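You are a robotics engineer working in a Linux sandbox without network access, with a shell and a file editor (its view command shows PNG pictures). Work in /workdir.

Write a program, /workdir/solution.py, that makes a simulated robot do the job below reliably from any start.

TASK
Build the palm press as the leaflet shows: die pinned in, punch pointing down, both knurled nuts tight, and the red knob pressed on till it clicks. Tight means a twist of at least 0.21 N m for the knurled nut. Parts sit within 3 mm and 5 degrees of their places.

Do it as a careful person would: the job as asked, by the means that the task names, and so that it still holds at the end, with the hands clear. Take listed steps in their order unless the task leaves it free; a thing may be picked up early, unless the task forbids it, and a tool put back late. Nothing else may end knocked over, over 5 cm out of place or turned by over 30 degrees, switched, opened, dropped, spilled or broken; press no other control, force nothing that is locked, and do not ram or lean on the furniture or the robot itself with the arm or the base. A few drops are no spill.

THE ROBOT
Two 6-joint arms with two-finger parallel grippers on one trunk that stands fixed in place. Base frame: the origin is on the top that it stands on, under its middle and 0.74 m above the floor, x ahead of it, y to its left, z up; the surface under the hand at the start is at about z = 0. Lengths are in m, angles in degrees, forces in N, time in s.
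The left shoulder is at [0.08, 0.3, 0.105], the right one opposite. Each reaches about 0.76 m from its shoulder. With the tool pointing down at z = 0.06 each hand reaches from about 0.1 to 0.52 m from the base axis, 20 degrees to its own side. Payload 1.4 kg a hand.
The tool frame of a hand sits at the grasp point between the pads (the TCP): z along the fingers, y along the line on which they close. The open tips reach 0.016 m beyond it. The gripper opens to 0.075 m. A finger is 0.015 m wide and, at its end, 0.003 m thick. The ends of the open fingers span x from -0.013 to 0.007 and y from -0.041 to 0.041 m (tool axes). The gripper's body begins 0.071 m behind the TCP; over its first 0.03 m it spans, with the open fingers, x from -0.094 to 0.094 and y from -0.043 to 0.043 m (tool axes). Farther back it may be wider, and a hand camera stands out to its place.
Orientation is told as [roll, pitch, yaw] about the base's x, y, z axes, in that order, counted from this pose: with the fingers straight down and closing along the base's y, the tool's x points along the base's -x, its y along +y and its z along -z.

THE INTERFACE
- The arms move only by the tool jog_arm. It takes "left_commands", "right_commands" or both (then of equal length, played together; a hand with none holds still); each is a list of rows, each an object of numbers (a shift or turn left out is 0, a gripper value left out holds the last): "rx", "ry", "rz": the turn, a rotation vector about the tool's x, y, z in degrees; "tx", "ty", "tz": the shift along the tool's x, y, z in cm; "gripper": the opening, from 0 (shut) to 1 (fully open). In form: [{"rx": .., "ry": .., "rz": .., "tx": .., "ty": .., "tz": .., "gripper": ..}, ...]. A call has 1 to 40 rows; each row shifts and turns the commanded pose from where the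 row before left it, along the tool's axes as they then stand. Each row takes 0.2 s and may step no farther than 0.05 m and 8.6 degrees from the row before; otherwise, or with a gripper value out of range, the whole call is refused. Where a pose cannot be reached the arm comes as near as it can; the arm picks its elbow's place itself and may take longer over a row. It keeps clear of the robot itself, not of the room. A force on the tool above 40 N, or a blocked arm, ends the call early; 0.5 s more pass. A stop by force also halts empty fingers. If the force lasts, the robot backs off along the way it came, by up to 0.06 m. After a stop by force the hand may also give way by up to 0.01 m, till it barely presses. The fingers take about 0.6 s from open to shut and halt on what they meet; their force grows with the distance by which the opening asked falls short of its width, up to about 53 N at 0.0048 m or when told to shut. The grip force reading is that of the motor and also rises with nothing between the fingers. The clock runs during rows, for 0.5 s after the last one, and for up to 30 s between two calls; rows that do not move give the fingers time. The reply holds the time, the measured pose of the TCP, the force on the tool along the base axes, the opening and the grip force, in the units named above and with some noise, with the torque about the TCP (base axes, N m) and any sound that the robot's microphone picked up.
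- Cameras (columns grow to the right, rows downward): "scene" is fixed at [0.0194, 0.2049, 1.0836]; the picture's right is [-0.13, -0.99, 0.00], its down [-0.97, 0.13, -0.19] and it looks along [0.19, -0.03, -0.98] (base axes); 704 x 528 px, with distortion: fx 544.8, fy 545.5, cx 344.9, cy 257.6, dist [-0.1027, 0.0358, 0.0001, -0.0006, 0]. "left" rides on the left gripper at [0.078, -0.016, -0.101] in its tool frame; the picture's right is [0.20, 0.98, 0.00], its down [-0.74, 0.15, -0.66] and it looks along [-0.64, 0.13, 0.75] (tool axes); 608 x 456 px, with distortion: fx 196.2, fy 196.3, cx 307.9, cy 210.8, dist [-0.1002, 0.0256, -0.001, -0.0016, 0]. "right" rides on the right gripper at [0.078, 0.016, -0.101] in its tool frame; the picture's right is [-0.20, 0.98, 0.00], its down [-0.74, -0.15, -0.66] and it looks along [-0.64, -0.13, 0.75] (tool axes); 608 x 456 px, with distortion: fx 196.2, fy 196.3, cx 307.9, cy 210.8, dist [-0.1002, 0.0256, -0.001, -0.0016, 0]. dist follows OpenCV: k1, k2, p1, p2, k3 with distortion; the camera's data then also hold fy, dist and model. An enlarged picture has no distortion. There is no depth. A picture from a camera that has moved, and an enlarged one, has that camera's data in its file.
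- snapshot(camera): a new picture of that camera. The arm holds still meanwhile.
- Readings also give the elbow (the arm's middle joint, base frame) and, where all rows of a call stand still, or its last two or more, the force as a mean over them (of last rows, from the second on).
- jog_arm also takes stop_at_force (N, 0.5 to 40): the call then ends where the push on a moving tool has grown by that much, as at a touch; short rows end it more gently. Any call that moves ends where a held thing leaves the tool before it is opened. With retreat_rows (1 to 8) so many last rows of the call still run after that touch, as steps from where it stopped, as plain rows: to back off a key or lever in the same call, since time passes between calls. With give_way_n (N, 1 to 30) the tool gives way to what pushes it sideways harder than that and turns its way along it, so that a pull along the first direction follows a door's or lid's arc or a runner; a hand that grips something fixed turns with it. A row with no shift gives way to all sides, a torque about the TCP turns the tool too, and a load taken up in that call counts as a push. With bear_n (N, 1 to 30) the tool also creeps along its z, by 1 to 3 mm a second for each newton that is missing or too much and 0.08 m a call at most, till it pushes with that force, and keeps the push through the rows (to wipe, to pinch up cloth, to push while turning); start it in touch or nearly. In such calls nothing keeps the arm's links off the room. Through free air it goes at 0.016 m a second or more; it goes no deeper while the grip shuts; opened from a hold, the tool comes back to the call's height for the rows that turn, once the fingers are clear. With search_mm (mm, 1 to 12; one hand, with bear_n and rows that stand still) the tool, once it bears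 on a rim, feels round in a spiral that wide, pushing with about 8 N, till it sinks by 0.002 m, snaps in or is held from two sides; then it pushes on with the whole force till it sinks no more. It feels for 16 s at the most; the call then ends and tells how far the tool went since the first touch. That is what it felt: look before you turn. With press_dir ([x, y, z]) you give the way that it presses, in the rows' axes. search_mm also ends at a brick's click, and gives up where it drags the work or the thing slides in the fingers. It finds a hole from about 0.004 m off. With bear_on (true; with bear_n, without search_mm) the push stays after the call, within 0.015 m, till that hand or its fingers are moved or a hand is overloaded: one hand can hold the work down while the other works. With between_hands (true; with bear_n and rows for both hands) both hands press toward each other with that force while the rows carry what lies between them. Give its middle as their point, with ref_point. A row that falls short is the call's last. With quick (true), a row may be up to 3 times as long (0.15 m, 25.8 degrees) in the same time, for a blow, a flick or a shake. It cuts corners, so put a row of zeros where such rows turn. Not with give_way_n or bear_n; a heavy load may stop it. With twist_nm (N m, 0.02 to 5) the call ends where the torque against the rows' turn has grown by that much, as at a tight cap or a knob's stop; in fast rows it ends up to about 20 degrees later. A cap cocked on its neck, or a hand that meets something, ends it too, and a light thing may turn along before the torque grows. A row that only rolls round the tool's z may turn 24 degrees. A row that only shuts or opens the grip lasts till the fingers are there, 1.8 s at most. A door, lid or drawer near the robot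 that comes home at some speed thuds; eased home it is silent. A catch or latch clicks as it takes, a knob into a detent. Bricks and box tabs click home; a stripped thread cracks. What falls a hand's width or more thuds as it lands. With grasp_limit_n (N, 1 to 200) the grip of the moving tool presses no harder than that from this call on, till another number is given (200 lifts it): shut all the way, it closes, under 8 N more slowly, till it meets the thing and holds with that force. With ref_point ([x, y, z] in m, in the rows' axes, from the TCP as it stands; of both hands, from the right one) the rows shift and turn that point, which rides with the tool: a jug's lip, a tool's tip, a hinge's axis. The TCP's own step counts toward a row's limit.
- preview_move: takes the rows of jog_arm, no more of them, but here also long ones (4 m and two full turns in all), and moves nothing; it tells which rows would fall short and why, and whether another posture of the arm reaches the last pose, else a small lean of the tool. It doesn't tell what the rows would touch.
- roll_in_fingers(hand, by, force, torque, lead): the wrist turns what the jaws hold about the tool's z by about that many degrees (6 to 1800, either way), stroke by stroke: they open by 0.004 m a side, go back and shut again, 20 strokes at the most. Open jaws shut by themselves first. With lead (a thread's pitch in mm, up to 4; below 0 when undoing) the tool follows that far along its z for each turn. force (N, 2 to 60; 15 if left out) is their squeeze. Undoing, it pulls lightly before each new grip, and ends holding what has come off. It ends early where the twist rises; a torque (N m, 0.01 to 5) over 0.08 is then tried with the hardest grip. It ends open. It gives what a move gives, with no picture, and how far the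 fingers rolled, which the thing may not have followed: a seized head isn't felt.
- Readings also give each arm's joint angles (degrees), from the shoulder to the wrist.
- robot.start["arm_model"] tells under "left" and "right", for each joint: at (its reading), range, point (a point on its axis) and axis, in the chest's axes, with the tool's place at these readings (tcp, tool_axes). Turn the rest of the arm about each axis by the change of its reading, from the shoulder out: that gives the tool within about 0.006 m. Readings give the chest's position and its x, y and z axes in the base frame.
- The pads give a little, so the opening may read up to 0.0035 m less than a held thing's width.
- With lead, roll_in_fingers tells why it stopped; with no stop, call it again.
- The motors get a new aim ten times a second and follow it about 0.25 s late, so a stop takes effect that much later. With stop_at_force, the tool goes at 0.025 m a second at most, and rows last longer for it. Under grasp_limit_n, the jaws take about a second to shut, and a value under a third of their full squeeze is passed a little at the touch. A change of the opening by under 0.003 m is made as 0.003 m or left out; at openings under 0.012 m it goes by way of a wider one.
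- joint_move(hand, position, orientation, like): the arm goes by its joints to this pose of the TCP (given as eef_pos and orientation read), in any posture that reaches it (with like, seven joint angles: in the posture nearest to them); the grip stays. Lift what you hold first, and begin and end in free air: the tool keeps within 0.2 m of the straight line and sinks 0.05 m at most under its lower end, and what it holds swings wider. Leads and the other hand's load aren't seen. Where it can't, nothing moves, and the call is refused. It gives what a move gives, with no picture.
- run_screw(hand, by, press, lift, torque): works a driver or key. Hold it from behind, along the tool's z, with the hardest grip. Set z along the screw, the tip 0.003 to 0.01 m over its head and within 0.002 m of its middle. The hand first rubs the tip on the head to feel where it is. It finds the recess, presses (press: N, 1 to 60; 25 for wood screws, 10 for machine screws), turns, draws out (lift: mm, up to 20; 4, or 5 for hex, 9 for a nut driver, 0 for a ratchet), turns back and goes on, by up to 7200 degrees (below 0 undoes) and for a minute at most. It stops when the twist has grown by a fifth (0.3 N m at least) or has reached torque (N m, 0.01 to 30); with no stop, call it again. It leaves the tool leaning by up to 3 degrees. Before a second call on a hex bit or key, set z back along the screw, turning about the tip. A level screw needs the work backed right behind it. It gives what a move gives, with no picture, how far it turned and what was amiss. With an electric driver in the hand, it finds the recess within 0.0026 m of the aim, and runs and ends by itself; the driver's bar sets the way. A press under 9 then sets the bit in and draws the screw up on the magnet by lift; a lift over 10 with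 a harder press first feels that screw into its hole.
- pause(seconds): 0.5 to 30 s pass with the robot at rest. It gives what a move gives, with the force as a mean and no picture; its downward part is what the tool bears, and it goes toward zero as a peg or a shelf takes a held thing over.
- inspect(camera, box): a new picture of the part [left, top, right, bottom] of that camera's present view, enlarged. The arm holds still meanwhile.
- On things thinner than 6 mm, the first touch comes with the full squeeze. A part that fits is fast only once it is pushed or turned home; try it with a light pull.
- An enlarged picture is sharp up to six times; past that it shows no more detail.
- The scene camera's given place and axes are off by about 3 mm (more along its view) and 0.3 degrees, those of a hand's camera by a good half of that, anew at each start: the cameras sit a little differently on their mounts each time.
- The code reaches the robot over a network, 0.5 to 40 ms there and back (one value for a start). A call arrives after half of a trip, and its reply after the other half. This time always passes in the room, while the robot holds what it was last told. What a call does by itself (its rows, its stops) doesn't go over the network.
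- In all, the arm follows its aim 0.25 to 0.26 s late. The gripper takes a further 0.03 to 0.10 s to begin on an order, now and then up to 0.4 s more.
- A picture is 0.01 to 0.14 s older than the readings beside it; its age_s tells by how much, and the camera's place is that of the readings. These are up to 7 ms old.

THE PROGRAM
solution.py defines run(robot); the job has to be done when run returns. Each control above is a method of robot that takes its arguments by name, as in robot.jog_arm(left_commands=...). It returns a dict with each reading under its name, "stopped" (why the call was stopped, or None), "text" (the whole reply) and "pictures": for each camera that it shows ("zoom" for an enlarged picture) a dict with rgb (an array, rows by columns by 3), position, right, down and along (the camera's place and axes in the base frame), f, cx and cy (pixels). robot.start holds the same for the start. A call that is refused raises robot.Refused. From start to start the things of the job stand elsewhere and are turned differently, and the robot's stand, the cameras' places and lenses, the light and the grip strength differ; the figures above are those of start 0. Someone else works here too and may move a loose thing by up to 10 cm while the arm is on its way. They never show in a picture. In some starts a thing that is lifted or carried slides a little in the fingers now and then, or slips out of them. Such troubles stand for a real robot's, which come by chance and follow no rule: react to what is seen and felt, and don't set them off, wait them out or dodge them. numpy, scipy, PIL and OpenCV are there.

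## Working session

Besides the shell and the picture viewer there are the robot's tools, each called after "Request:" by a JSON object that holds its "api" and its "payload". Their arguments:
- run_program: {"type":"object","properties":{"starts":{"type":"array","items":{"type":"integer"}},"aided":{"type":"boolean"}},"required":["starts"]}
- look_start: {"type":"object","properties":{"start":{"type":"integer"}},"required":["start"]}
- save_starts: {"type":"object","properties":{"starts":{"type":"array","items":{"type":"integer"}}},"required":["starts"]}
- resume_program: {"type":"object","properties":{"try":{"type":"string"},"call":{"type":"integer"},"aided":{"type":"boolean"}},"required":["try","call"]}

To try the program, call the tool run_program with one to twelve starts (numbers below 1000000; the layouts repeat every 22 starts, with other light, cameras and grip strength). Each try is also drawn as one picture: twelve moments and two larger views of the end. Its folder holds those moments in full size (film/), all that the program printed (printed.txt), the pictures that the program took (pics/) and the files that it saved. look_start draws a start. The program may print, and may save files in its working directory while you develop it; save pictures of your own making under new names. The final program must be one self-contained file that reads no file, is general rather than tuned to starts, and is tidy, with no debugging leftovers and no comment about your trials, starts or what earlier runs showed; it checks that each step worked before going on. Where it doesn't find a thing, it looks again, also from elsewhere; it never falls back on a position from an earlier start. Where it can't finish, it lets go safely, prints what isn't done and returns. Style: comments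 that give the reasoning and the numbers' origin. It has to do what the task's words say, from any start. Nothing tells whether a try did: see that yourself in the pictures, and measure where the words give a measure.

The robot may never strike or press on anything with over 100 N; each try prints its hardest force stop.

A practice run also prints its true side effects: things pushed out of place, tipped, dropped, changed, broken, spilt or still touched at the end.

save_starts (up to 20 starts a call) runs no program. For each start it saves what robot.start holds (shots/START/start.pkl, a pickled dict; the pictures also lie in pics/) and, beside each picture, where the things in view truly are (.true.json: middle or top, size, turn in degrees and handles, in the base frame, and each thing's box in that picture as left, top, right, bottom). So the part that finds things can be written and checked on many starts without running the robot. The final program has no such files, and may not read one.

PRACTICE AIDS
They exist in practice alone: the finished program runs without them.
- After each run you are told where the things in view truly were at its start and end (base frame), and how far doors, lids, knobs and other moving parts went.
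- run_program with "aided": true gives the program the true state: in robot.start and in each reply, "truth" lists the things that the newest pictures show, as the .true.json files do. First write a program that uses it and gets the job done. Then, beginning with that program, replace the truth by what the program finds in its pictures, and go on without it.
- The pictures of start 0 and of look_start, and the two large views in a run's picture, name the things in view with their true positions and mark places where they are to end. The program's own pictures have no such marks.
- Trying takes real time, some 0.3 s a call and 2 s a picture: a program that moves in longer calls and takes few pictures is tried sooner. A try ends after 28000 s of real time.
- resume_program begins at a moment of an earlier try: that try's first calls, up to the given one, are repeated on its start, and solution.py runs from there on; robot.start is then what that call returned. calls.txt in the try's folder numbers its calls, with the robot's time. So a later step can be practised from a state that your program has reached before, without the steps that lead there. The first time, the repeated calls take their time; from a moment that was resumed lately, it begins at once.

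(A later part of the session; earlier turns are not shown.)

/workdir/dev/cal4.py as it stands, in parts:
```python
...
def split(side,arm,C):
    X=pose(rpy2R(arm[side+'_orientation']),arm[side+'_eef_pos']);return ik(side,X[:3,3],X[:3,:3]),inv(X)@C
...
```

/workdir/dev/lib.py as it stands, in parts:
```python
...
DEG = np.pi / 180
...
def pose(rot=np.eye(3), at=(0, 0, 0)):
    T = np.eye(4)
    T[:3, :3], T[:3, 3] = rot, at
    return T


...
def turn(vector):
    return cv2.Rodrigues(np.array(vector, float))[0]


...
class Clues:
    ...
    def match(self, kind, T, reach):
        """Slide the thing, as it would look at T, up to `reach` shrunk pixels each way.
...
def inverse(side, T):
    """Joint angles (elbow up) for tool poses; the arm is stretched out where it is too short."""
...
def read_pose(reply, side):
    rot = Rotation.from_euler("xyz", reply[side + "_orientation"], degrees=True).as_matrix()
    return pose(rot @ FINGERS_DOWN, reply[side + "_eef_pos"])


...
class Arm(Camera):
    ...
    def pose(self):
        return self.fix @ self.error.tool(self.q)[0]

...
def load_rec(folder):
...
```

```bash
cd /workdir/dev; cat src/50_table.py src/25_things.py
```

```text
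# ---------------------------------------------------------------- keeping clear of things

ROOMY = 30 * MM     # clearances are told up to this much
# The camera mast leans back from its foot at the origin; each arm stands on a foot of its own.
MAST = [Thing(Kind("mast foot", [Cylinder(110, (0, 45)), Cylinder(75, (0, 130))]), np.eye(4)),
        Thing(Kind("mast", [Cylinder(60, (0, 700))]), pose(ry(-15 * DEG), (0, 0, 0.08)))]
ARM_FOOT = Kind("arm foot", [Cylinder(90, (0, 140))])
# The robot lets no hand come nearer to either foot than this (mapped with preview_move).
KEPT_OUT = [Thing(Kind("kept out", [Capsule(44, 71, 38), Capsule(67, 0, 115)]), shift(*foot[:2]))
            for foot in ARM_BASE.values()]
# The table stands in a corner; its walls and its left edge are counted from the press base.
WALLS = [Kind("far wall", [Box((440, 540), (-740, 900), (0, 900))]),
         Kind("right wall", [Box((-700, 540), (-740, -640), (0, 900))])]
LEFT_EDGE = 0.63
LIFTED = np.array([-12, 75, 82, 90]) * DEG      # joints 2 to 5: hand drawn in, 0.3 m high
PARKED = np.r_[-25 * DEG, LIFTED, 0]            # and swung to the arm's own side
ARM_LINK = Kind("arm link", [Cylinder(2 * LINK_RADIUS / MM, (-30, 290))])
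WHOLE_HAND = Kind("hand", [Box((-96, 96), (-45, 45), (-125, 16)), Cylinder(80, (-260, -125), at=(-44, 0))])


def from_foot(points):
    """The level way from the nearer arm's foot to each point."""
    return (points - np.where(points[..., 1:2] > 0, ARM_BASE["left"], ARM_BASE["right"])) * [1, 1, 0]


def from_arms(points):
    return np.linalg.norm(from_foot(points), axis=-1)


def nearest(points, things, cap=ROOMY):
    """For each row of points (rows by points by 3), the least distance to any of the things."""
    least = np.full(len(points), cap)
    low, high = points.min(1) - cap, points.max(1) + cap
    for thing in things:
        corners = thing.corners
        rows = np.flatnonzero(((low < corners.max(0)) & (high > corners.min(0))).all(1))
        if len(rows):
            row, column = np.nonzero(((points[rows] > corners.min(0) - cap)
                                      & (points[rows] < corners.max(0) + cap)).all(2))
            if len(row):
                np.minimum.at(least, rows[row], thing.distance(points[rows[row], column]))
    return least


def carried(tools, points):
    """Points of the tool's frame, for each of the tool poses."""
    return points @ tools[:, :3, :3].transpose(0, 2, 1) + tools[:, None, :3, 3]


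class Table:
    """What is known to stand on the table, and both arms."""

    def __init__(self, robot):
        self.arms = [Arm(robot, side) for side in MIRROR]
        self.scene = Camera(robot, "scene")
        self.things, self.base = [], None
        self.astray = set()     # kinds of which one may lie any way up, or on the plate of the press
        self.disproved = []     # finds that did not hold from close by
        self.random = np.random.default_rng(0)

    def other(self, arm):
        return self.arms[arm is self.arms[0]]

    def best(self, kind):
        """The likeliest things of a kind, as many as the job has of it."""
        return sorted((thing for thing in self.things if thing.kind is kind),
                      key=lambda thing: -thing.score - 2 * thing.built)[:kind.count]

    def standing(self, *but):
        """The things that no hand holds."""
        return [thing for thing in self.things
                if thing not in but and all(thing is not arm.held for arm in self.arms)]

    def lose(self, thing, near):
        """Forget a part that has fallen or tipped near this point, which is returned."""
        self.things.remove(thing)
        self.astray.add(thing.kind)
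        return near

    def floor(self, points):
        """The height of what lies under these points: the table, or the plate of the press."""
        if self.base is None:
            return np.zeros(np.shape(points)[:-1])
        plate = BASE.solids[0]
        inside = (np.abs(apply(inv(self.base.T), points)[..., :2]) < plate.high[:2]).all(-1)
        return inside * plate.high[2]

    def bodies(self, arm, q=None):
        """An arm's foot, links and hand, as things to keep clear of or to look past."""
        q = arm.q if q is None else q
        joints = forward(arm.side, q)[1][0] + arm.error.terms[10:13]
        ways = np.diff(joints[:3], axis=0)
        return [Thing(ARM_FOOT, shift(*arm.error.foot[:2])),
                *(Thing(ARM_LINK, pose(tipping(way), start)) for way, start in zip(ways, joints)),
                Thing(WHOLE_HAND, arm.error.tool(q)[0])]

    def clearance(self, arm, q, gap, things, load=None, floor=True):
        """For rows of joint angles: how far the arm, and a load (tool-frame points), keep clear.

        The other arm counts as parked, since it is before this one travels.
        """
        q = np.atleast_2d(q)
        read, joints = forward(arm.side, q)
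        skin = hand_skin(arm.side, gap)
        points = carried(arm.fix @ arm.error.tool(q), skin if load is None else np.vstack([skin, load]))
        around = things + MAST + self.bodies(self.other(arm), PARKED)
        least = np.minimum(nearest(points, around + self.bodies(arm)[:1]), nearest(carried(read, skin), KEPT_OUT))
        if floor:
            least = np.minimum(least, points[..., 2].min(1))
        links = link_points(joints) + arm.error.terms[10:13]
        least = np.minimum(least, nearest(links, around, ROOMY + LINK_RADIUS) - LINK_RADIUS)
        # The hand against its own upper arm, which is slimmer than the joints at its ends.
        upper = links[:, :7, None] - points[:, None, ::8]
        return np.minimum(least, np.linalg.norm(upper, axis=3).min((1, 2)) - 0.8 * LINK_RADIUS)

    def route(self, arm, goal, gap):
        """Rows of joint angles from here to `goal` that keep 20 mm clear, less only at the ends."""
        things, load = self.standing() + self.bodies(self.other(arm)), arm.load
        ends = self.clearance(arm, [arm.q, goal], gap, things, load)
        # Detours go toward the lifted posture, and at random if that is not enough.
        lifted = [np.r_[q[0], LIFTED, q[5]] for q in (arm.q, goal)]
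        for attempt in range(150):
            share = (0, 0.15, 0.3, 0.5, 0.75, 1)[attempt] if attempt < 6 else self.random.uniform(0, 1, (2, 6))
            stops = np.array([arm.q, goal]) + share * (np.array(lifted) - [arm.q, goal])
            if attempt >= 6:
                stops += self.random.normal(0, 15 * DEG * attempt / 150, (2, 6))
            if attempt and joint_room(stops).min() < 3 * DEG:
                continue
            path = rows_through(arm.side, np.vstack([arm.q, stops, goal]))
            places = forward(arm.side, np.vstack([arm.q, path]))[0][:, :3, 3]
            gone = np.cumsum(np.linalg.norm(np.diff(places, axis=0), axis=1))
            need = np.minimum(ends[0] + 0.2 * gone, ends[1] + 0.2 * (gone[-1] - gone)) - 3 * MM
            if (self.clearance(arm, path, gap, things, load) > np.minimum(need, 20 * MM)).all():
                return path
        raise Trouble(f"no free way for the {arm.side} arm")

    def move(self, arm, q, gap=None):
        arm.fix = np.eye(4)
        path = self.route(arm, q, max(arm.opening, gap or 0))
        arm.follow(path, None if gap is None else np.full(len(path), gap))

    def park(self, arm):
        if np.abs(arm.q - PARKED).max() > 5 * DEG:
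            self.move(arm, PARKED)

    def travel(self, arm, q, gap=None):
        """Take the arm to joint angles q through free air; an empty hand sets its gap on the way."""
        self.park(self.other(arm))
        self.move(arm, q, gap)

    def withdraw(self, arm):
        """Go up till the hand and its load are 15 mm clear, or as far as the arm gets.

        The way is straight up; where the robot bars that, it slants away from the nearer arm's foot.
        """
        away = from_foot(arm.pose[:3, 3])
        for slant in (0, 0.4, 1):
            way = UP + slant * away / norm(away)
            path = arm.joints([pose(at=height * way) @ arm.pose for height in np.arange(8, 170, 8) * MM])
            path = path[np.cumprod(joint_room(path) > 0.5 * DEG) > 0]
            if not len(path):
                return
            room = self.clearance(arm, path, arm.opening, self.standing(), arm.load)
            enough = room >= min(15 * MM, room.max())
            with contextlib.suppress(Barred):
                return arm.follow(path[:enough.argmax() + 1], free=False)
        raise Trouble(f"the {arm.side} hand does not get clear")


def rows_through(side, stops):
    """Joint angles along straight pieces between stops: 25 mm or 7 degrees a row, eased at the ends."""
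    fine = np.vstack([np.linspace(a, b, 20) for a, b in zip(stops, stops[1:])])
    T = forward(side, fine)[0]
    moves = np.linalg.norm(np.diff(T[:, :3, 3], axis=0), axis=1) / (25 * MM)
    turns = np.linalg.norm(turn_of(T[1:, :3, :3] @ T[:-1, :3, :3].transpose(0, 2, 1)), axis=1) / (7 * DEG)
    gone = np.r_[0, np.cumsum(np.maximum(moves, turns) + 1e-9)]
    n = int(gone[-1]) + 3
    pace = np.cumsum(np.minimum(np.minimum(np.arange(n) + 1, n - np.arange(n)) / 2.5, 1))
    return np.column_stack([np.interp(pace / pace[-1] * gone[-1], gone, joint) for joint in fine.T])


# ---------------------------------------------------------------- the things of the job
# Sizes were measured in enlarged pictures. A part's frame lies in the middle of its underside,
# as it sits in the finished press; the press's x points away from the robot.

class Kind:
    """A sort of thing.

    grips: (pinch point, closing axis, width, how far below that point the fingertips may go,
    liking from 0 to 1; the little liked ones are for places that leave the hand no choice);
    rests: the other ways in which it can lie, as turns from upright (the slanted ones follow from
    the two edges that then touch the table); alike: the turns that leave it looking and working
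    the same; weight: in N, from its size and metal, where it is enough to bend the arm.
    """

    def __init__(self, name, solids, count=1, grips=(), rests=(), alike=(), round_=False, weight=0.0):
        self.name, self.solids, self.count, self.round, self.weight = name, solids, count, round_, weight
        self.grips = [(np.array(point) * MM, np.eye(3)[axis], width * MM, below * MM, liking)
                      for point, axis, width, below, liking in grips]
        self.paint = next((solid.paint for solid in solids if solid.paint), None)
        self.corners = np.vstack([solid.corners for solid in solids])
        self.middle = (self.corners.min(0) + self.corners.max(0)) / 2
        self.painted = np.vstack([solid.corners for solid in solids if solid.paint == self.paint])
        self.radius = np.linalg.norm(self.corners - self.middle, axis=1).max()
        self.rests = [self.resting(rot) for rot in (np.eye(3), *rests)]
        self.alike = [pose(rot, self.middle - rot @ self.middle) for rot in (np.eye(3), *alike)]
        self.skin = surface_points(solids, 6 * MM if grips else self.radius / 4)

    def resting(self, rot):
        """The pose on the table with this turn, its middle over the origin."""
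        return pose(rot, [*-(rot @ self.middle)[:2], -(self.corners @ rot[2]).min()])


HALF_TURN, OVER, TOPPLED = rz(np.pi), ry(np.pi), ry(np.pi / 2)
POST_X, POST_Y, PIN_X, PLATE_TOP, POST_TOP, STUD_TOP = 12, 58, -26, 24, 127, 148
POSTS = [(POST_X, POST_Y), (POST_X, -POST_Y)]


def ring(name, diameter, height, rounding, paint):
    return Kind(name, [Cylinder(diameter, (rounding, height - rounding), paint), Circle(12.9, height),
                       Circle(12.9, 0, facing=-1)], count=2, round_=True,
                grips=[((0, 0, height / 2 + 1), 1, diameter, min(height / 2 - 2, 14), 1),
                       ((0, 0, height / 2), 2, height, 9, 1), ((0, 0, height - 3), 1, diameter, 6, 0.1)],
                rests=[TOPPLED], alike=[OVER])


BASE = Kind("press base", [
    Box((-54.9, 54.9), (-84.9, 84.9), (2.6, PLATE_TOP), "green"), Circle(8.6, PLATE_TOP, (PIN_X, 0)),
    Box((30.6, 36.7), (-28.7, 28.7), (PLATE_TOP, 29.3)),
    *(Box((-5.6, 30.6), side, (PLATE_TOP, 29.3)) for side in ((22.8, 28.7), (-28.7, -22.8))),
    *(solid for at in POSTS for solid in (
        Cylinder(11.9, (PLATE_TOP, POST_TOP), at=at), Cylinder(7.85, (POST_TOP, 147.3), at=at),
        Circle(5.9, STUD_TOP, at)))])
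BASE.rests = [np.eye(4)]
DIE = Kind("die", [
    Box((-18, 18), (-22, 22), (0, 19.7), "warm"), Box((-50, -18), (-12, 12), (0, 5.6), "warm"),
    Circle(9.2, 5.6, (-38, 0)), Circle(9.2, 0, (-38, 0), -1),
    Box((-4.2, 4.2), (-12.7, 12.7), (19.69, 19.7))],
    grips=[((-2, 0, 14.5), 1, 44, 7, 1), ((-2, 0, 9), 1, 44, 7, 1), ((-2, 0, 9.85), 2, 19.7, 7, 1),
           ((0, 0, 14.5), 0, 36, 7, 0.2)],
    rests=[OVER, TOPPLED, rx(np.pi / 2), rx(-np.pi / 2)], weight=2.5)
PIN = Kind("die pin", [Cylinder(16, (17, 33.75), "red", bevels=(0, 1.25)),
                       Cylinder(8, (1.3, 17), bevels=(1.3, 0))], round_=True,
           grips=[((0, 0, 27), 1, 16, 7.5, 1)], rests=[OVER, TOPPLED, ry(77 * DEG)])
COLLAR = ring("collar", 21.8, 20, 0.25, "warm")
SPRING = ring("spring", 20.5, 40, 1.1, "warm")
SPACER = ring("spacer", 22, 28, 0.4, "pale")
RAM = Kind("ram plate", [
    Box((-16, 16), (-75, 75), (16, 30), "pale"), Box((-4, 4), (-10, 10), (0, 16)),
    Cylinder(19.6, (30, 37.8), "pale"), Circle(13.6, 38),
    *(Circle(13.2, z, (0, y), facing) for y in (POST_Y, -POST_Y) for z, facing in ((30, 1), (16, -1)))],
    grips=[((0, 0, 23), 0, 32, 10, 1), ((0, 0, 19), 2, 38, 10, 1), ((0, 0, 6), 1, 20, 7, 1),
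           ((0, 0, 31.2), 1, 19.6, 0, 1), *(((0, y, 23), 0, 32, 10, 0.3) for y in (20, -20))],
    alike=[HALF_TURN], rests=[TOPPLED, rx(14.4 * DEG), OVER, ry(53 * DEG), ry(129 * DEG)], weight=1.7)
BY_SOCKET = 3       # the one grip of the ram plate that turns it upright from its side
CROSSHEAD = Kind("crosshead", [
    Box((-14.9, 14.9), (-74.9, 74.9), (0, 12), "green"),
    *(Circle(bore, z, (0, y), facing) for y, bore in ((POST_Y, 9.1), (0, 11), (-POST_Y, 9.1))
      for z, facing in ((12, 1), (0, -1)))],
    grips=[((0, 0, 8), 0, 30, 5.5, 1), *(((0, y, 8), 0, 30, 5.5, 0.2) for y in (20, -20)),
           ((0, 0, 6), 2, 12, 12, 1)],
    rests=[TOPPLED], alike=[HALF_TURN, OVER, OVER @ HALF_TURN], weight=3.5)
NUT = Kind("knurled nut", [
    Cylinder(29.6, (7.2, 17), "pale", bevels=(1, 1)), Circle(15.7, 18, paint="warm"), Circle(8.6, 17.4),
    Cylinder(15.9, (0.5, 6.2), "warm", bevels=(0.5, 0)), Circle(8.6, 0.6, facing=-1)], count=2, round_=True,
    grips=[((0, 0, 12), 1, 29, 8.5, 1)], rests=[OVER, TOPPLED, ry(44 * DEG)])
ROD = Kind("push rod", [Cylinder(9.85, (1, 73), bevels=(1, 0)), Cylinder(7.85, (73, 84), "warm", bevels=(0, 1))],
           round_=True, grips=[((0, 0, 60), 1, 10, 12, 1)], rests=[TOPPLED])
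KNOB = Kind("knob", [Cylinder(42, (15, 24), "red"), Cylinder(22, (0.2, 15), "red"),
                     Cylinder(30, (24, 27.5), "red", edges=False), Cylinder(14, (24, 30), "red", edges=False)],
            round_=True, grips=[((0, 0, 19.5), 1, 42, 10, 1)], rests=[OVER, TOPPLED, ry(56 * DEG)])
BLOCK = Kind("pin block", [Box((-50, 50), (-25, 25), (0, 22), "warm")], alike=[HALF_TURN])
REST = Kind("wooden rest", [Box((-30, 30), (-24, 24), (0, 6), "warm"),
                            *(Box(x, (-24, 24), (0, 24), "warm") for x in ((-42, -30), (30, 42)))],
            alike=[HALF_TURN])
# The leaflet stands like a desk calendar; it is known by its green "from above" panel.
LEAFLET = Kind("leaflet", [Box((0, 3), (-210, 210), (0, 297)), Box((-0.5, 0), (-174, -67), (13, 82), "green")])
LEAFLET.rests = [LEAFLET.resting(ry(27 * DEG))]
SPOOL = Kind("spool", [Cylinder(92, (86, 90), "warm"), Cylinder(92, (0, 86), edges=False)], round_=True)
ROLL = Kind("roll", [Cylinder(124, (0, 25), "warm")], round_=True)
PARTS = [DIE, PIN, COLLAR, SPRING, RAM, SPACER, CROSSHEAD, NUT, ROD, KNOB]
LOOSE = [*PARTS, BLOCK, REST, SPOOL, ROLL]


class Thing:
    """One thing and where it is taken to be; `built` once it sits in the press."""

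    def __init__(self, kind, T, score=2.0):
        self.kind, self.T, self.score, self.built = kind, T, score, False
        self.agreement = 0.0    # how well its edges fitted when it was last seen in the fingers

    @property
    def middle(self):
        return apply(self.T, self.kind.middle)

    @property
    def corners(self):
        return apply(self.T, self.kind.corners)

    @property
    def skin(self):
        return apply(self.T, self.kind.skin)

    def overlaps(self, other):
        """Whether they take the same room; the rod has a fifth of its length in its block."""
        return (norm(self.middle - other.middle) < self.kind.radius + other.kind.radius
                and max(np.mean(a.distance(b.skin) < 2 * MM) for a, b in ((self, other), (other, self))) > 0.3)

    def distance(self, points):
        local = apply(inv(self.T), points)
        return np.min([solid.distance(local) for solid in self.kind.solids
                       if not isinstance(solid, Circle)], axis=0)
```

```bash
cd /workdir/dev; cat src/40_arm.py; cat o_j.py; cat tl.sh; ls runs 2>/dev/null | tail -3; ls /workdir/runs | tail -14
```

```text
# ---------------------------------------------------------------- the arms
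# Link lengths and joint ranges are those of robot.start["arm_model"], taken to the posture with
# the upper arm upright and the fingers down. Its third joint is fixed and is left out here.

ARM_BASE = {"left": np.array([0.06, 0.3, 0.105]), "right": np.array([0.06, -0.3, 0.105])}
MIRROR = {"left": 1.0, "right": -1.0}
SHOULDER_OUT, UPPER_ARM, FOREARM, WRIST_DROP = 0.02, 0.264, np.array([0.245, 0.0, 0.06]), 0.074
WRIST_TO_TCP = np.array([0.044, 0.0, 0.1663])
JOINT_LOW = np.array([-148, -88, 24, -88, 2, -118]) * DEG      # the elbow is straight at 14 degrees
JOINT_HIGH = np.array([173, 118, 175, 88, 178, 118]) * DEG
STIFFNESS = np.array([80, 80, 80, 5, 5, 5])     # N m per radian, measured by pressing on the table
FULL_GAP = 0.075


def rotations(axis, angles):
    """One rotation matrix about x, y or z (axis 0, 1, 2) for each angle."""
    b, c = (axis + 1) % 3, (axis + 2) % 3
    R = np.zeros((len(angles), 3, 3))
    R[:, axis, axis] = 1
    R[:, b, b] = R[:, c, c] = np.cos(angles)
    R[:, c, b] = np.sin(angles)
    R[:, b, c] = -R[:, c, b]
    return R


def forward(side, q):
    """Tool poses, and the shoulder, elbow and two wrist points, for rows of joint angles."""
    q, s = np.atleast_2d(q), MIRROR[side]
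    swing = rotations(2, -s * q[:, 0])
    pitch = np.cumsum(q[:, 1:4] - [0, np.pi / 2, np.pi / 2], axis=1)
    upper, fore, wrist = (swing @ rotations(1, pitch[:, k]) for k in range(3))
    links = [swing[:, :, 0] * SHOULDER_OUT, upper[:, :, 2] * UPPER_ARM, fore @ FOREARM,
             -wrist[:, :, 2] * WRIST_DROP]
    joints = ARM_BASE[side] + np.cumsum(np.stack(links, axis=1), axis=1)
    T = np.tile(np.eye(4), (len(q), 1, 1))
    T[:, :3, :3] = (wrist @ rotations(0, s * (q[:, 4] - np.pi / 2))
                    @ rotations(2, s * q[:, 5]) @ FINGERS_DOWN)
    T[:, :3, 3] = joints[:, 3] + T[:, :3, :3] @ WRIST_TO_TCP
    return T, joints


def inverse(side, T):
    """Joint angles (elbow up) for tool poses; the arm is stretched out where it is too short."""
    T, s = np.reshape(T, (-1, 4, 4)), MIRROR[side]
    wrist = T[:, :3, 3] - T[:, :3, :3] @ WRIST_TO_TCP - ARM_BASE[side]
    swing = np.arctan2(wrist[:, 1], wrist[:, 0])
    M = rotations(2, -swing) @ T[:, :3, :3] @ FINGERS_DOWN
    pitch = np.arctan2(M[:, 0, 2], M[:, 2, 2])
    sway, roll = -np.arcsin(np.clip(M[:, 1, 2], -1, 1)), np.arctan2(M[:, 1, 0], M[:, 1, 1])
    out = np.hypot(wrist[:, 0], wrist[:, 1]) - SHOULDER_OUT + WRIST_DROP * np.sin(pitch)
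    up = wrist[:, 2] + WRIST_DROP * np.cos(pitch)
    span = np.hypot(out, up)
    cosine = (UPPER_ARM ** 2 + span ** 2 - FOREARM @ FOREARM) / (2 * UPPER_ARM * span)
    upper = np.arctan2(out, up) - np.arccos(np.clip(cosine, -1, 1))
    fore = (np.arctan2(FOREARM[2], FOREARM[0])
            - np.arctan2(up - UPPER_ARM * np.cos(upper), out - UPPER_ARM * np.sin(upper)))
    return np.c_[-s * swing, upper, fore - upper + np.pi / 2, pitch - fore + np.pi / 2,
                 s * sway + np.pi / 2, s * roll]


def joint_room(q):
    """How far the joint nearest to its end is from it; below zero out of reach."""
    return np.nan_to_num(np.minimum(q - JOINT_LOW, JOINT_HIGH - q).min(-1), nan=-1.0)


def read_pose(reply, side):
    rot = Rotation.from_euler("xyz", reply[side + "_orientation"], degrees=True).as_matrix()
    return pose(rot @ FINGERS_DOWN, reply[side + "_eef_pos"])


class ArmError:
    """Where the hand truly is for given readings, learnt anew from pictures of the press.

    Terms: a zero error for each joint, sag of the four joints that carry weight, a shift and a
    lean of the arm's foot, and the seat of the camera on the hand.
    """

    # What to expect before any picture: the wrist carries most of the "2 to 6 degrees", and the
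    # camera's seat is off by "a good half" of 3 mm and 0.3 degrees.
    SPREAD = np.r_[np.array([2.0, 1.0, 1.0, 3.0, 3.0, 3.0]) * DEG,
                   np.array([0.75, 1.2, 4.5, 4.5]) * DEG,
                   np.array([30.0, 30.0, 6.0]) * MM, np.array([0.5, 1.0]) * DEG,
                   np.full(3, 1.5 * MM), np.full(3, 0.2 * DEG)]

    def __init__(self, side, mount):
        self.side, self.mount = side, mount
        self.forget()

    def forget(self):
        self.terms, self.sightings = np.zeros(len(self.SPREAD)), []

    @property
    def foot(self):
        return ARM_BASE[self.side] + self.terms[10:13]

    def move_world(self, move):
        """Tell all that was learnt in a world frame that is shifted and turned on the table."""
        self.sightings = [(q, move @ camera, weight) for q, camera, weight in self.sightings]
        self.terms[0] -= MIRROR[self.side] * yaw_of(move)
        self.terms[10:13] = apply(move, self.foot) - ARM_BASE[self.side]
        self.terms[13:15] = move[:2, :2] @ self.terms[13:15]

    def tool(self, q, terms=None):
        x = self.terms if terms is None else terms
        q = np.atleast_2d(q)
        T, joints = forward(self.side, q)
        # Sag follows the lever of the hand's weight, which acts about 0.07 m beyond the wrist.
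        lever = (joints[:, 3] + 0.07 * T[:, :3, 2])[:, None] - joints
        swing = -MIRROR[self.side] * q[:, :1]
        ahead = lever[..., 0] * np.cos(swing) + lever[..., 1] * np.sin(swing)
        aside = lever[:, 3:, 1] * np.cos(swing) - lever[:, 3:, 0] * np.sin(swing)
        bent = q + x[:6]
        bent[:, 1:5] += x[6:10] * np.c_[ahead[:, :3], -MIRROR[self.side] * aside]
        foot = ARM_BASE[self.side]
        stand = pose(turn((x[13], x[14], 0)), foot + x[10:13]) @ pose(at=-foot)
        return stand @ forward(self.side, bent)[0]

    def seat(self, terms=None):
        """The camera's pose in the tool's frame."""
        return nudged(self.mount, (self.terms if terms is None else terms)[15:])

    def joints(self, T):
        """The readings at which the tool truly has the poses T; NaN where it cannot have them."""
        T = np.reshape(T, (-1, 4, 4))
        aim, q = T, inverse(self.side, T)
        for _ in range(4):
            reached = self.tool(q)
            aim = aim @ np.linalg.inv(reached) @ T
            q = inverse(self.side, aim)
        q[np.abs(reached - T).max((1, 2)) > 2 * MM] = np.nan
        return q

    def learn(self, q, camera, covariance):
        """Add one sighting (the camera's true pose at readings q) and fit all terms again."""
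        slack = np.diag(np.r_[np.full(3, 0.3 * MM), np.full(3, 0.08 * DEG)] ** 2)
        weight = np.linalg.cholesky(np.linalg.inv(covariance + slack)).T
        self.sightings.append((q, camera, weight))
        Q, C, W = (np.array(column) for column in zip(*self.sightings[-40:]))

        def misfit(scaled):
            x = scaled * self.SPREAD
            P = self.tool(Q, x) @ self.seat(x)
            off = np.c_[P[:, :3, 3] - C[:, :3, 3],
                        turn_of(P[:, :3, :3] @ C[:, :3, :3].transpose(0, 2, 1))]
            off = np.einsum("nij,nj->ni", W, off)
            # A sighting that is many deviations out is a misfit and counts less.
            damp = (1 + (off ** 2).sum(1, keepdims=True) / 30) ** -0.25
            return np.r_[(off * damp).ravel(), scaled]

        self.terms = least_squares(misfit, self.terms / self.SPREAD, max_nfev=8).x * self.SPREAD

from lib import *
run,a,b,side=sys.argv[1],int(sys.argv[2]),int(sys.argv[3]),sys.argv[4]
np.set_printoptions(precision=2,suppress=True,linewidth=200)
cmd=None;lastq=None
rec=load_rec('/workdir/runs/'+run)
for n,nm,kw,r in rec:
    if side+'_eef_pos' not in r: continue
    T=read_pose(r,side)
    if cmd is None: cmd=T
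    if nm=='jog_arm' and kw.get(side+'_commands'):
        for row in kw[side+'_commands']:
            cmd=cmd@pose(turn(np.array([row.get(k,0) for k in('rx','ry','rz')])*DEG),np.array([row.get(k,0) for k in('tx','ty','tz')])/100)
        if r['stopped'] or kw.get('bear_n'): cmd=T
    if nm=='joint_move' and kw['hand']==side: cmd=T if lastq is None else lastT
    q=inverse(side,T)[0]
    if a<=n<=b and nm=='jog_arm':
        qc=inverse(side,cmd)[0]
        print(n,'dq',(q-lastq)/DEG,'dcmd',(qc-lastc)/DEG,'lead',(qc-q)/DEG,'dxyz',(T[:3,3]-lastT[:3,3])*1000)
    lastq=q;lastT=T;lastc=inverse(side,cmd)[0]
    if n==b: print('q',q/DEG)
#!/bin/bash
# tl.sh RUN from to : log lines between two call numbers
awk -v a=$2 -v b=$3 '$1>=a && $1<=b' /workdir/runs/$1/log.txt | grep -v "${4:-guess#}" | awk '{k=$2;sub(/#.*/,"",k); if(k=="base"&&$1==p)next; p=(k=="base")?$1:-1; print}' | cut -c1-${5:-200}
036_start131
036_start132
037_start113
037_start124
037_start125
037_start129
037_start130
037_start132
037_start133
037_start134
037_start135
037_start136
037_start137
037_start138
```

```bash
cd /workdir/dev; cat > o_lead.py <<'E'
from lib import *
run,side=sys.argv[1],sys.argv[2]
a,b=(int(sys.argv[3]),int(sys.argv[4])) if len(sys.argv)>3 else (0,9999)
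np.set_printoptions(precision=1,suppress=True,linewidth=200)
cmd=None
rec=load_rec('/workdir/runs/'+run)
for n,nm,kw,r in rec:
    if side+'_eef_pos' not in r: continue
    T=read_pose(r,side)
    if cmd is None: cmd=T
    rows=kw.get(side+'_commands') if nm=='jog_arm' else None
    if rows:
        for row in rows:
            cmd=cmd@pose(turn(np.array([row.get(k,0) for k in('rx','ry','rz')])*DEG),np.array([row.get(k,0) for k in('tx','ty','tz')])/100)
        if r['stopped'] or kw.get('bear_n'): cmd=T
    if nm=='joint_move' and kw['hand']==side: cmd=lastT
    q=inverse(side,T)[0]
    if a<=n<=b and (rows and len(rows)>6 or nm=='joint_move' and kw['hand']==side or rows and r['stopped']):
        qc=inverse(side,cmd)[0]
        extra=[l for l in r['text'].split('\n') if not re.match(r'(t|left|right|chest)[_: ]',l)]
        print(n,nm,len(rows or []),'lead',(qc-q)/DEG,'dq',(q-lastq)/DEG,r['stopped'] or '',' '.join(extra)[:120])
    lastq=q;lastT=T
E
python3 o_lead.py 037_start113 left | cut -c1-220 | head -120
```

```text
1 jog_arm 14 lead [-0.2 -0.4  0.3  0.4  0.1 -0.1] dq [-25.6 -37.1  -0.7   1.9   0.8  -0.8]  
5 jog_arm 22 lead [ 0.4  0.7  0.3 -0.6  0.3 -0.1] dq [79.2 17.   1.6 -7.5 -0.8  0.4]  
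7 jog_arm 11 lead [-0.3  0.8 -0.7  0.8 -0.6 -0.5] dq [ -9.1   8.9 -12.9   8.4 -22.8 -47. ]  
9 jog_arm 11 lead [ 0.3  0.7  0.  -0.5  0.6 -0.3] dq [  9.9   1.6   2.6  -1.3   8.5 -33.8]  
11 jog_arm 14 lead [-0.5 -0.5  0.6 -1.  -0.8  0.4] dq [-15.5 -35.   40.8 -28.7  -8.2  57.6]  
13 jog_arm 11 lead [ 0.5  0.8 -0.9  0.7  0.7  0.6] dq [ 27.   14.5 -17.2  24.7  33.3  57. ]  
15 jog_arm 9 lead [ 0.3  0.8 -0.6  0.5  0.8  0.4] dq [  2.1  18.2 -22.7   4.6  20.5  28.7]  
17 jog_arm 11 lead [-0.2 -0.6  0.2 -0.5 -0.6  0.5] dq [ -8.1  -2.    6.8  -6.  -13.2  36.8]  
19 jog_arm 16 lead [-0.3  0.7 -0.4 -0.2 -0.7 -0.7] dq [ -4.8   7.1 -11.   -3.1 -12.6 -85.1]  
21 jog_arm 24 lead [-0.  -0.2 -0.1  0.9 -0.3 -0.2] dq [-80.8 -30.4  12.8   8.8  -5.2 -15.1]  
41 jog_arm 15 lead [ 0.1  0.2 -0.1  0.4  0.3 -0.2] dq [60.7  0.7 -0.8  0.5  0.5  1. ]  
43 jog_arm 15 lead [-0.4 -0.2  0.  -0.4 -0.8 -0.2] dq [-60.1  -0.5   0.4  -0.4   0.4  -0.7]  
73 jog_arm 15 lead [ 0.1 -0.2  0.2  0.6 -0.2  0.7] dq [-24.2  -9.7  30.    1.6  -0.9  48.2]  
78 jog_arm 15 lead [ 0.2  0.5 -0.8 -0.5  0.3 -0.7] dq [ 24.2   9.8 -29.5  -1.6   0.3 -47.3]  
92 jog_arm 27 lead [ 0.   0.6  0.6 -0.9  0.3  0. ] dq [105.6   4.3  47.5 -38.7   5.   16.2]  
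102 jog_arm 10 lead [-0.2 -1.3 -1.3  0.2 -0.3 -0.3] dq [-0.3 -3.1 -7.2 10.6 -0.1 -0.3]  
103 jog_arm 14 lead [-0.1  0.5 -1.9  0.6  0.9  0.4] dq [-24.2  28.2 -49.3  29.3  11.6  42.1]  
112 jog_arm 8 lead [ 0.1 -1.5 -0.5 -0.8 -0.1  0.4] dq [ 0.  -0.4  4.4 -4.2 -0.1  0.1]  
113 jog_arm 8 lead [ 0.1 -1.5 -0.4 -0.8  0.5  0.1] dq [ 0.  -0.2  3.8 -3.9  0.2  0.2]  
114 jog_arm 7 lead [-0.  -0.1 -0.4 -0.8  0.1 -0.4] dq [ 0.1  0.2  3.2 -3.5  0.  -0. ]  
115 jog_arm 8 lead [-0.1  0.   0.1 -1.4 -0.  -0.6] dq [-0.1  0.2  2.5 -2.6 -0.1  0.1]  
116 jog_arm 7 lead [-0.   0.4 -0.3 -1.1 -0.1 -0.6] dq [ 0.1  0.1  3.1 -3.5 -0.  -0.1]  
131 joint_move 0 lead [ 0.   0.1 -0.1  0.1  0.1 -0. ] dq [-0.  -0.1  0.1 -0.1 -0.1  0. ]  
133 joint_move 0 lead [ 0.   0.1  0.   0.1  0.  -0. ] dq [-0.  -0.1 -0.  -0.1 -0.   0. ]  
148 joint_move 0 lead [-0.1 -0.   0.1 -0.1 -0.  -0. ] dq [ 0.1  0.  -0.1  0.1  0.   0. ]  
150 joint_move 0 lead [-0.1  0.2 -0.  -0.1  0.1  0.1] dq [ 0.1 -0.2  0.   0.1 -0.1 -0.1]  
166 joint_move 0 lead [ 0.  -0.   0.1 -0.1 -0.1 -0. ] dq [-0.   0.  -0.1  0.1  0.1  0. ]  
168 joint_move 0 lead [-0.1  0.1  0.1 -0.2  0.   0.1] dq [ 0.1 -0.1 -0.1  0.2 -0.  -0.1]  
186 joint_move 0 lead [-0.1  0.   0.1 -0.2 -0.1 -0. ] dq [ 0.1 -0.  -0.1  0.2  0.1  0. ]  
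188 joint_move 0 lead [ 0.1  0.2 -0.  -0.1  0.2  0.2] dq [-0.1 -0.2  0.   0.1 -0.2 -0.2]  
206 joint_move 0 lead [ 0.  -0.   0.1 -0.2 -0.  -0. ] dq [-0.   0.  -0.1  0.2  0.   0. ]  
208 joint_move 0 lead [-0.   0.2  0.  -0.1 -0.   0.2] dq [ 0.  -0.2 -0.   0.1  0.  -0.2]  
210 joint_move 0 lead [-0.1  0.  -0.2  0.1 -0.   0.1] dq [ 0.1 -0.   0.2 -0.1  0.  -0.1]  
211 jog_arm 12 lead [-0.  -0.9 -1.5  0.8  0.1 -0.1] dq [ -0.2  -0.5 -16.1  17.2  -0.1  -0.2]  
212 joint_move 0 lead [-0.1 -0.2  0.1 -0.2 -0.  -0.1] dq [ 0.1  0.2 -0.1  0.2  0.   0.1]  
222 jog_arm 8 lead [ 0.  -0.4 -0.1 -1.   0.5  0.3] dq [ 0.1  0.   3.4 -2.9  0.1  0.2]  
223 jog_arm 8 lead [ 0.  -1.4 -0.  -1.2  0.5  0.4] dq [ 0.  -0.1  3.5 -3.7  0.1  0.1]  
224 jog_arm 8 lead [-0.1 -0.7  0.2 -1.2  0.3  0.1] dq [ 0.1  0.2  3.  -3.3  0.2  0.3]  
225 jog_arm 8 lead [-0.  -0.4 -0.2 -1.   0.  -0.2] dq [-0.  -0.   3.5 -3.4 -0.2 -0.1]  
226 jog_arm 8 lead [ 0.1  0.1 -0.  -1.   0.4 -0.2] dq [-0.1  0.3  2.2 -3.   0.1 -0. ]  
246 joint_move 0 lead [ 0.1 -0.   0.1 -0.1  0.1 -0. ] dq [-0.1  0.  -0.1  0.1 -0.1  0. ]  
248 joint_move 0 lead [-0.1  0.2 -0.   0.   0.   0.2] dq [ 0.1 -0.2  0.  -0.  -0.  -0.2]  
261 joint_move 0 lead [-0.1  0.  -0.2  0.1  0.1 -0. ] dq [ 0.1 -0.   0.2 -0.1 -0.1  0. ]  
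263 joint_move 0 lead [-0.1  0.2  0.  -0.1 -0.2  0.1] dq [ 0.1 -0.2 -0.   0.1  0.2 -0.1]  
276 joint_move 0 lead [-0.  -0.   0.1 -0.1 -0.1 -0.1] dq [ 0.   0.  -0.1  0.1  0.1  0.1]  
278 joint_move 0 lead [-0.2  0.2  0.1 -0.1 -0.   0. ] dq [ 0.2 -0.2 -0.1  0.1  0.  -0. ]  
294 joint_move 0 lead [-0.   0.  -0.1  0.   0.1  0.1] dq [ 0.  -0.   0.1 -0.  -0.1 -0.1]  
296 joint_move 0 lead [-0.1  0.3 -0.1  0.  -0.   0.1] dq [ 0.1 -0.3  0.1 -0.   0.  -0.1]  
314 jog_arm 13 lead [-0.2 -0.  -0.5  0.6 -0.4 -0.1] dq [ -0.1  -1.4 -18.3  19.9  -0.1  -0.2]  
319 jog_arm 26 lead [-0.  -0.1 -0.4  0.8 -0.3 -0.3] dq [-81.3 -33.9  -0.4  10.5 -16.  -57.8]  
381 jog_arm 28 lead [ 0.2  0.6  0.7 -1.2 -0.7 -0.3] dq [ 93.6  13.3  41.7 -39.6  -2.1  -4.2]  
390 jog_arm 10 lead [-0.  -0.7 -0.9  0.6 -0.4 -0.1] dq [-0.1 -3.3 -6.6 10.5 -0.1 -0.2]  
391 jog_arm 13 lead [-0.2  0.8  0.2 -0.8  0.4  0.3] dq [-20.6   8.2 -36.3  28.7   3.6  10.3]  
412 jog_arm 8 lead [-0.1  0.4  0.7 -1.  -0.3  0.1] dq [-0.1 -0.1  3.  -3.  -0.1 -0. ]  
413 jog_arm 7 lead [-0.1  0.5  0.2 -0.4  0.1 -0. ] dq [-0.   0.1  3.6 -3.7  0.   0.1]  
414 jog_arm 7 lead [ 0.   0.4  0.7 -1.1  0.1 -0.1] dq [ 0.1  0.5  2.8 -3.   0.1  0. ]  
418 jog_arm 14 lead [-0.1  0.6 -0.6  0.7 -0.3 -0.1] dq [ -0.3   0.3 -22.4  21.3  -0.1  -0.3]  
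423 jog_arm 21 lead [-0.1 -0.7 -0.3  0.7 -0.4 -0.3] dq [-73.  -20.5  -7.1  13.9  -1.   -6.3]  
439 jog_arm 14 lead [ 0.6 -1.5  0.8  1.2 -0.1 -0.5] dq [ 15.8 -12.4  29.8   1.5  -0.3 -48.9]  
444 jog_arm 14 lead [-0.2 -0.3 -0.3 -0.  -0.   0.3] dq [-15.5  13.2 -29.3  -2.    0.5  48.7]  
490 jog_arm 19 lead [ 1.2 -0.3  0.6 -0.2 -0.4  0.2] dq [ 51.4   7.8  46.  -39.5  -1.3  -0.8]  
497 jog_arm 10 lead [ 0.7 -1.9 -0.2  1.  -0.2  0.3] dq [-0.2 -3.  -7.4 10.6 -0.1 -0.1]  
498 jog_arm 13 lead [ 1.1  0.1 -0.1 -0.2  0.5  0.7] dq [ 20.4  11.1 -39.4  28.5   1.7   6.5]  
522 jog_arm 8 lead [ 1.1 -1.3  0.5  0.1 -0.3  0.8] dq [-0.1 -0.2  4.  -3.8 -0.2 -0.3]  
523 jog_arm 8 lead [ 1.1 -1.2  0.3  0.  -0.4  1. ] dq [ 0.1 -0.2  3.6 -3.7  0.1  0.2]  
524 jog_arm 8 lead [ 1.2 -0.   0.4 -0.2 -0.4  1.2] dq [ 0.   0.1  2.8 -3.  -0.1  0. ]  
528 jog_arm 13 lead [ 0.9  0.  -0.4  1.1  0.1  0.6] dq [ -0.3   0.3 -21.2  19.4  -0.2  -0.4]  
533 jog_arm 22 lead [ 0.1 -1.7  0.6  0.6  0.6  0.2] dq [-68.  -36.2  55.8 -16.7   7.   18.9]  
540 jog_arm 10 lead [-0.1 -1.7 -0.7  1.6 -0.5 -0.6] dq [-0.2 -2.8 -8.7 10.9 -0.  -0. ]  
541 jog_arm 26 lead [ 1.5  0.4 -0.8  0.8 -0.2  0.2] dq [ 77.4  60.1 -92.2  29.9  -9.7 -24.5]  
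567 jog_arm 8 lead [ 1.1 -1.8  0.7 -0.8  0.1  0.8] dq [ 0.3 -0.1  3.9 -3.1 -0.   0.1]  
568 jog_arm 8 lead [ 1.1 -1.9  1.2 -1.3  0.2  0.9] dq [-0.3 -0.9  4.6 -4.4 -0.1 -0. ]  
569 jog_arm 8 lead [ 1.2 -1.7  0.9 -1.2  0.4  0.9] dq [ 0.3 -0.5  4.1 -3.9  0.1  0.1]  
573 jog_arm 13 lead [ 1.1  0.9 -1.5  1.5  0.2  0.5] dq [ -0.3   3.4 -25.9  21.7  -0.2  -0.3]  
578 jog_arm 26 lead [ 0.5 -0.6  1.6 -1.  -0.4 -0. ] dq [-57.3  13.9   1.   -4.1 -15.3 -54.7]  
590 jog_arm 10 lead [ 0.6 -1.3  1.1 -0.3  0.5  0.2] dq [ -0.1   0.2 -10.9  10.5  -0.   -0.2]  
591 jog_arm 26 lead [ 1.4 -0.  -1.3 -0.  -0.4  1.1] dq [ 48.  -19.4   7.4   7.8   2.1  16.8]  
597 jog_arm 7 lead [ 1.4 -1.5 -0.7  0.1 -0.4  1.1] dq [ 2.3 -5.1  8.5 -3.7 -0.   2.2]  
622 joint_move 0 lead [-0.1  0.2  0.1 -0.3  0.5 -0.2] dq [ 0.1 -0.2 -0.1  0.3 -0.5  0.2]  
624 joint_move 0 lead [-0.1  0.   0.  -0.  -0.  -0.1] dq [ 0.1 -0.  -0.   0.   0.   0.1]  
628 joint_move 0 lead [-0.1 -0.  -0.1 -0.1  0.  -0.1] dq [ 0.1  0.   0.1  0.1 -0.   0.1]  
630 joint_move 0 lead [-0.1 -0.1 -0.1 -0.1 -0.1 -0. ] dq [0.1 0.1 0.1 0.1 0.1 0. ]  
631 jog_arm 26 lead [-0.2  0.3  0.  -0.6 -0.8 -0.4] dq [-75.2 -19.4  49.1 -12.8  -5.5 -46.9]  
632 jog_arm 8 lead [-0.3  0.3  0.2 -0.6 -0.9 -0.4] dq [-0.2  1.7  5.7 -7.9 -0.7 -0.6]  
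642 jog_arm 7 lead [ 0.1 -1.1 -0.3  0.6  0.2 -0. ] dq [-0.2 -2.  -7.3  9.  -0.1 -0.1]  
645 joint_move 0 lead [ 0.1 -0.  -0.  -0.   0.1  0. ] dq [-0.1  0.   0.   0.  -0.1 -0. ]  
648 joint_move 0 lead [ 0.  -0.1 -0.   0.   0.   0.1] dq [-0.   0.1  0.  -0.  -0.  -0.1]  
649 jog_arm 18 lead [-0.  -0.6  0.6 -0.9  0.3  0.2] dq [  5.7 -15.6  12.5 -13.5  23.9  95. ]  
653 jog_arm 7 lead [-0.3  0.7  0.2 -0.6 -0.3 -0.3] dq [-0.5  3.   3.4 -6.9 -0.1 -0.6]  
659 jog_arm 10 lead [-0.2 -1.1 -1.1  0.1 -0.2 -0.2] dq [-0.1 -2.7 -8.4 10.6 -0.1 -0. ]  
660 jog_arm 39 lead [ 0.1  0.3  0.1 -1.6  1.8 -0.2] dq [  91.4   28.6  -47.    28.2   26.6 -120.6]  
665 jog_arm 8 lead [-0.3 -1.6  0.4 -1.3  0.3 -0.4] dq [-1.9 -7.2  9.5 -2.8 -0.5 -2.2]  
694 jog_arm 8 lead [-0.1  0.3  0.1 -1.4  1.4  0.2] dq [ 0.2 -0.   3.2 -3.5  0.1  0. ]  
695 jog_arm 8 lead [-0.2  0.1  0.2 -1.5  1.1  0.2] dq [-0.1  1.1  2.2 -2.7 -0.   0.1]  
704 jog_arm 24 lead [ 0.   0.7  0.4 -0.5 -0.5  0.1] dq [  5.5   8.8  -6.7 -12.4 -30.8 112.5]  
714 jog_arm 10 lead [-0.1 -1.1 -0.3  0.3 -0.5 -0.1] dq [-0.3 -2.2 -6.9  9.7 -0.  -0.2]  
715 jog_arm 16 lead [-0.8  0.9  0.5 -0.7  0.   0. ] dq [-28.3 -14.6  -8.2  21.5   0.3   3. ]  
731 jog_arm 7 lead [-0.1 -1.2  1.2 -1.2  0.1 -0.2] dq [ 0.2 -0.5  3.2 -3.1  0.1 -0.1]  
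738 jog_arm 8 lead [ 0.  -1.   1.3  0.3 -0.4  0.3] dq [-0.1  0.3  3.5 -3.7 -0.1  0. ]  
742 jog_arm 9 lead [-0.2  0.7 -0.4  0.4 -0.3 -0.2] dq [ -0.4   0.7 -13.9  12.7  -0.1  -0.2]  
747 jog_arm 21 lead [-0.7 -0.6  0.2  0.1 -0.9 -0.6] dq [-73.1 -16.4 -12.3  18.7  -1.4  -6.1]  
829 jog_arm 28 lead [ 0.3  0.3  1.2 -1.4 -0.6 -0.6] dq [ 63.   68.3 -39.2 -13.1  -8.6 -18.9]  
844 jog_arm 10 lead [-0.  -0.1  1.1 -0.5  0.1 -0.1] dq [ -0.1   2.8 -15.8  13.1   0.1  -0.4]  
845 jog_arm 16 lead [ 0.1  0.6  0.4 -0.8  0.4  0.1] dq [ 11.1 -47.2  47.3   1.   18.4  55.3]  
866 jog_arm 19 lead [-0.2  1.  -0.3  0.2 -0.1 -2.3] dq [  -4.5    5.3   -6.8   12.7  -31.2 -108.6]  
868 jog_arm 22 lead [ 0.1  0.6 -0.3  0.4  0.3  0.1] dq [  5.9   0.2   0.2  -0.2  39.5 154.1]  
870 jog_arm 26 lead [-0.4  0.3  0.1 -0.1 -0.4 -0.8] dq [  -5.6    0.3   -0.2    0.1  -39.1 -154. ]  
872 jog_arm 22 lead [-0.2  0.5 -0.2  0.   0.2  0.1] dq [  5.8  -0.2   0.1   0.2  39.2 154. ]  
874 jog_arm 26 lead [0. 0. 0. 0. 0. 0.] dq [  -5.8   -0.7    1.    -1.5  -38.8 -151.3] stopped in row 26 (left hand): the torque grew by the amount asked; the commanded pose is now the measured one stopped in row 26 (lef
876 jog_arm 11 lead [ 0.4 -0.6  0.1 -0.3  0.8  0.4] dq [  2.1  -7.6  10.2 -17.9  17.   68.9]  
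893 joint_move 0 lead [-0.1  0.1 -0.1  0.1 -0.1 -0.1] dq [ 0.1 -0.1  0.1 -0.1  0.1  0.1]  
895 jog_arm 18 lead [ 0.2  0.6 -0.4  0.6  0.3  0.4] dq [  5.1   4.5  -6.   10.2  35.7 126.5]  
897 jog_arm 26 lead [-0.3  0.6 -0.7  0.7 -0.1 -0.2] dq [  -5.5    0.     0.2   -0.1  -39.5 -154. ]  
899 jog_arm 22 lead [ 0.4  1.  -1.   1.   0.7  0.4] dq [  5.4  -0.5   0.2  -0.1  39.1 154.1]  
901 jog_arm 26 lead [-0.3  0.7 -0.7  0.7 -0.3 -0.4] dq [  -5.4    0.3   -0.2    0.2  -39.1 -154. ]  
903 jog_arm 22 lead [ 0.2  0.5 -0.3  0.3  0.4  0.3] dq [  5.6   0.1  -0.3   0.6  39.2 154. ]  
905 jog_arm 26 lead [-0.3  0.7 -0.6  0.6 -0.2 -0.2] dq [  -5.7   -0.4    0.8   -0.7  -39.5 -154.3]  
907 jog_arm 22 lead [ 0.2  0.5 -0.4  0.4  0.3  0.4] dq [  5.6   0.1  -0.1   0.3  39.4 154.2]  
909 jog_arm 26 lead [-0.3  0.6 -0.7  0.6 -0.2 -0.4] dq [  -5.6   -0.5    0.9   -0.7  -39.4 -154.1]  
911 jog_arm 22 lead [ 0.5  0.3 -0.1  0.5  0.7  1. ] dq [  5.2   0.   -0.2   0.1  39.  153.3]  
```

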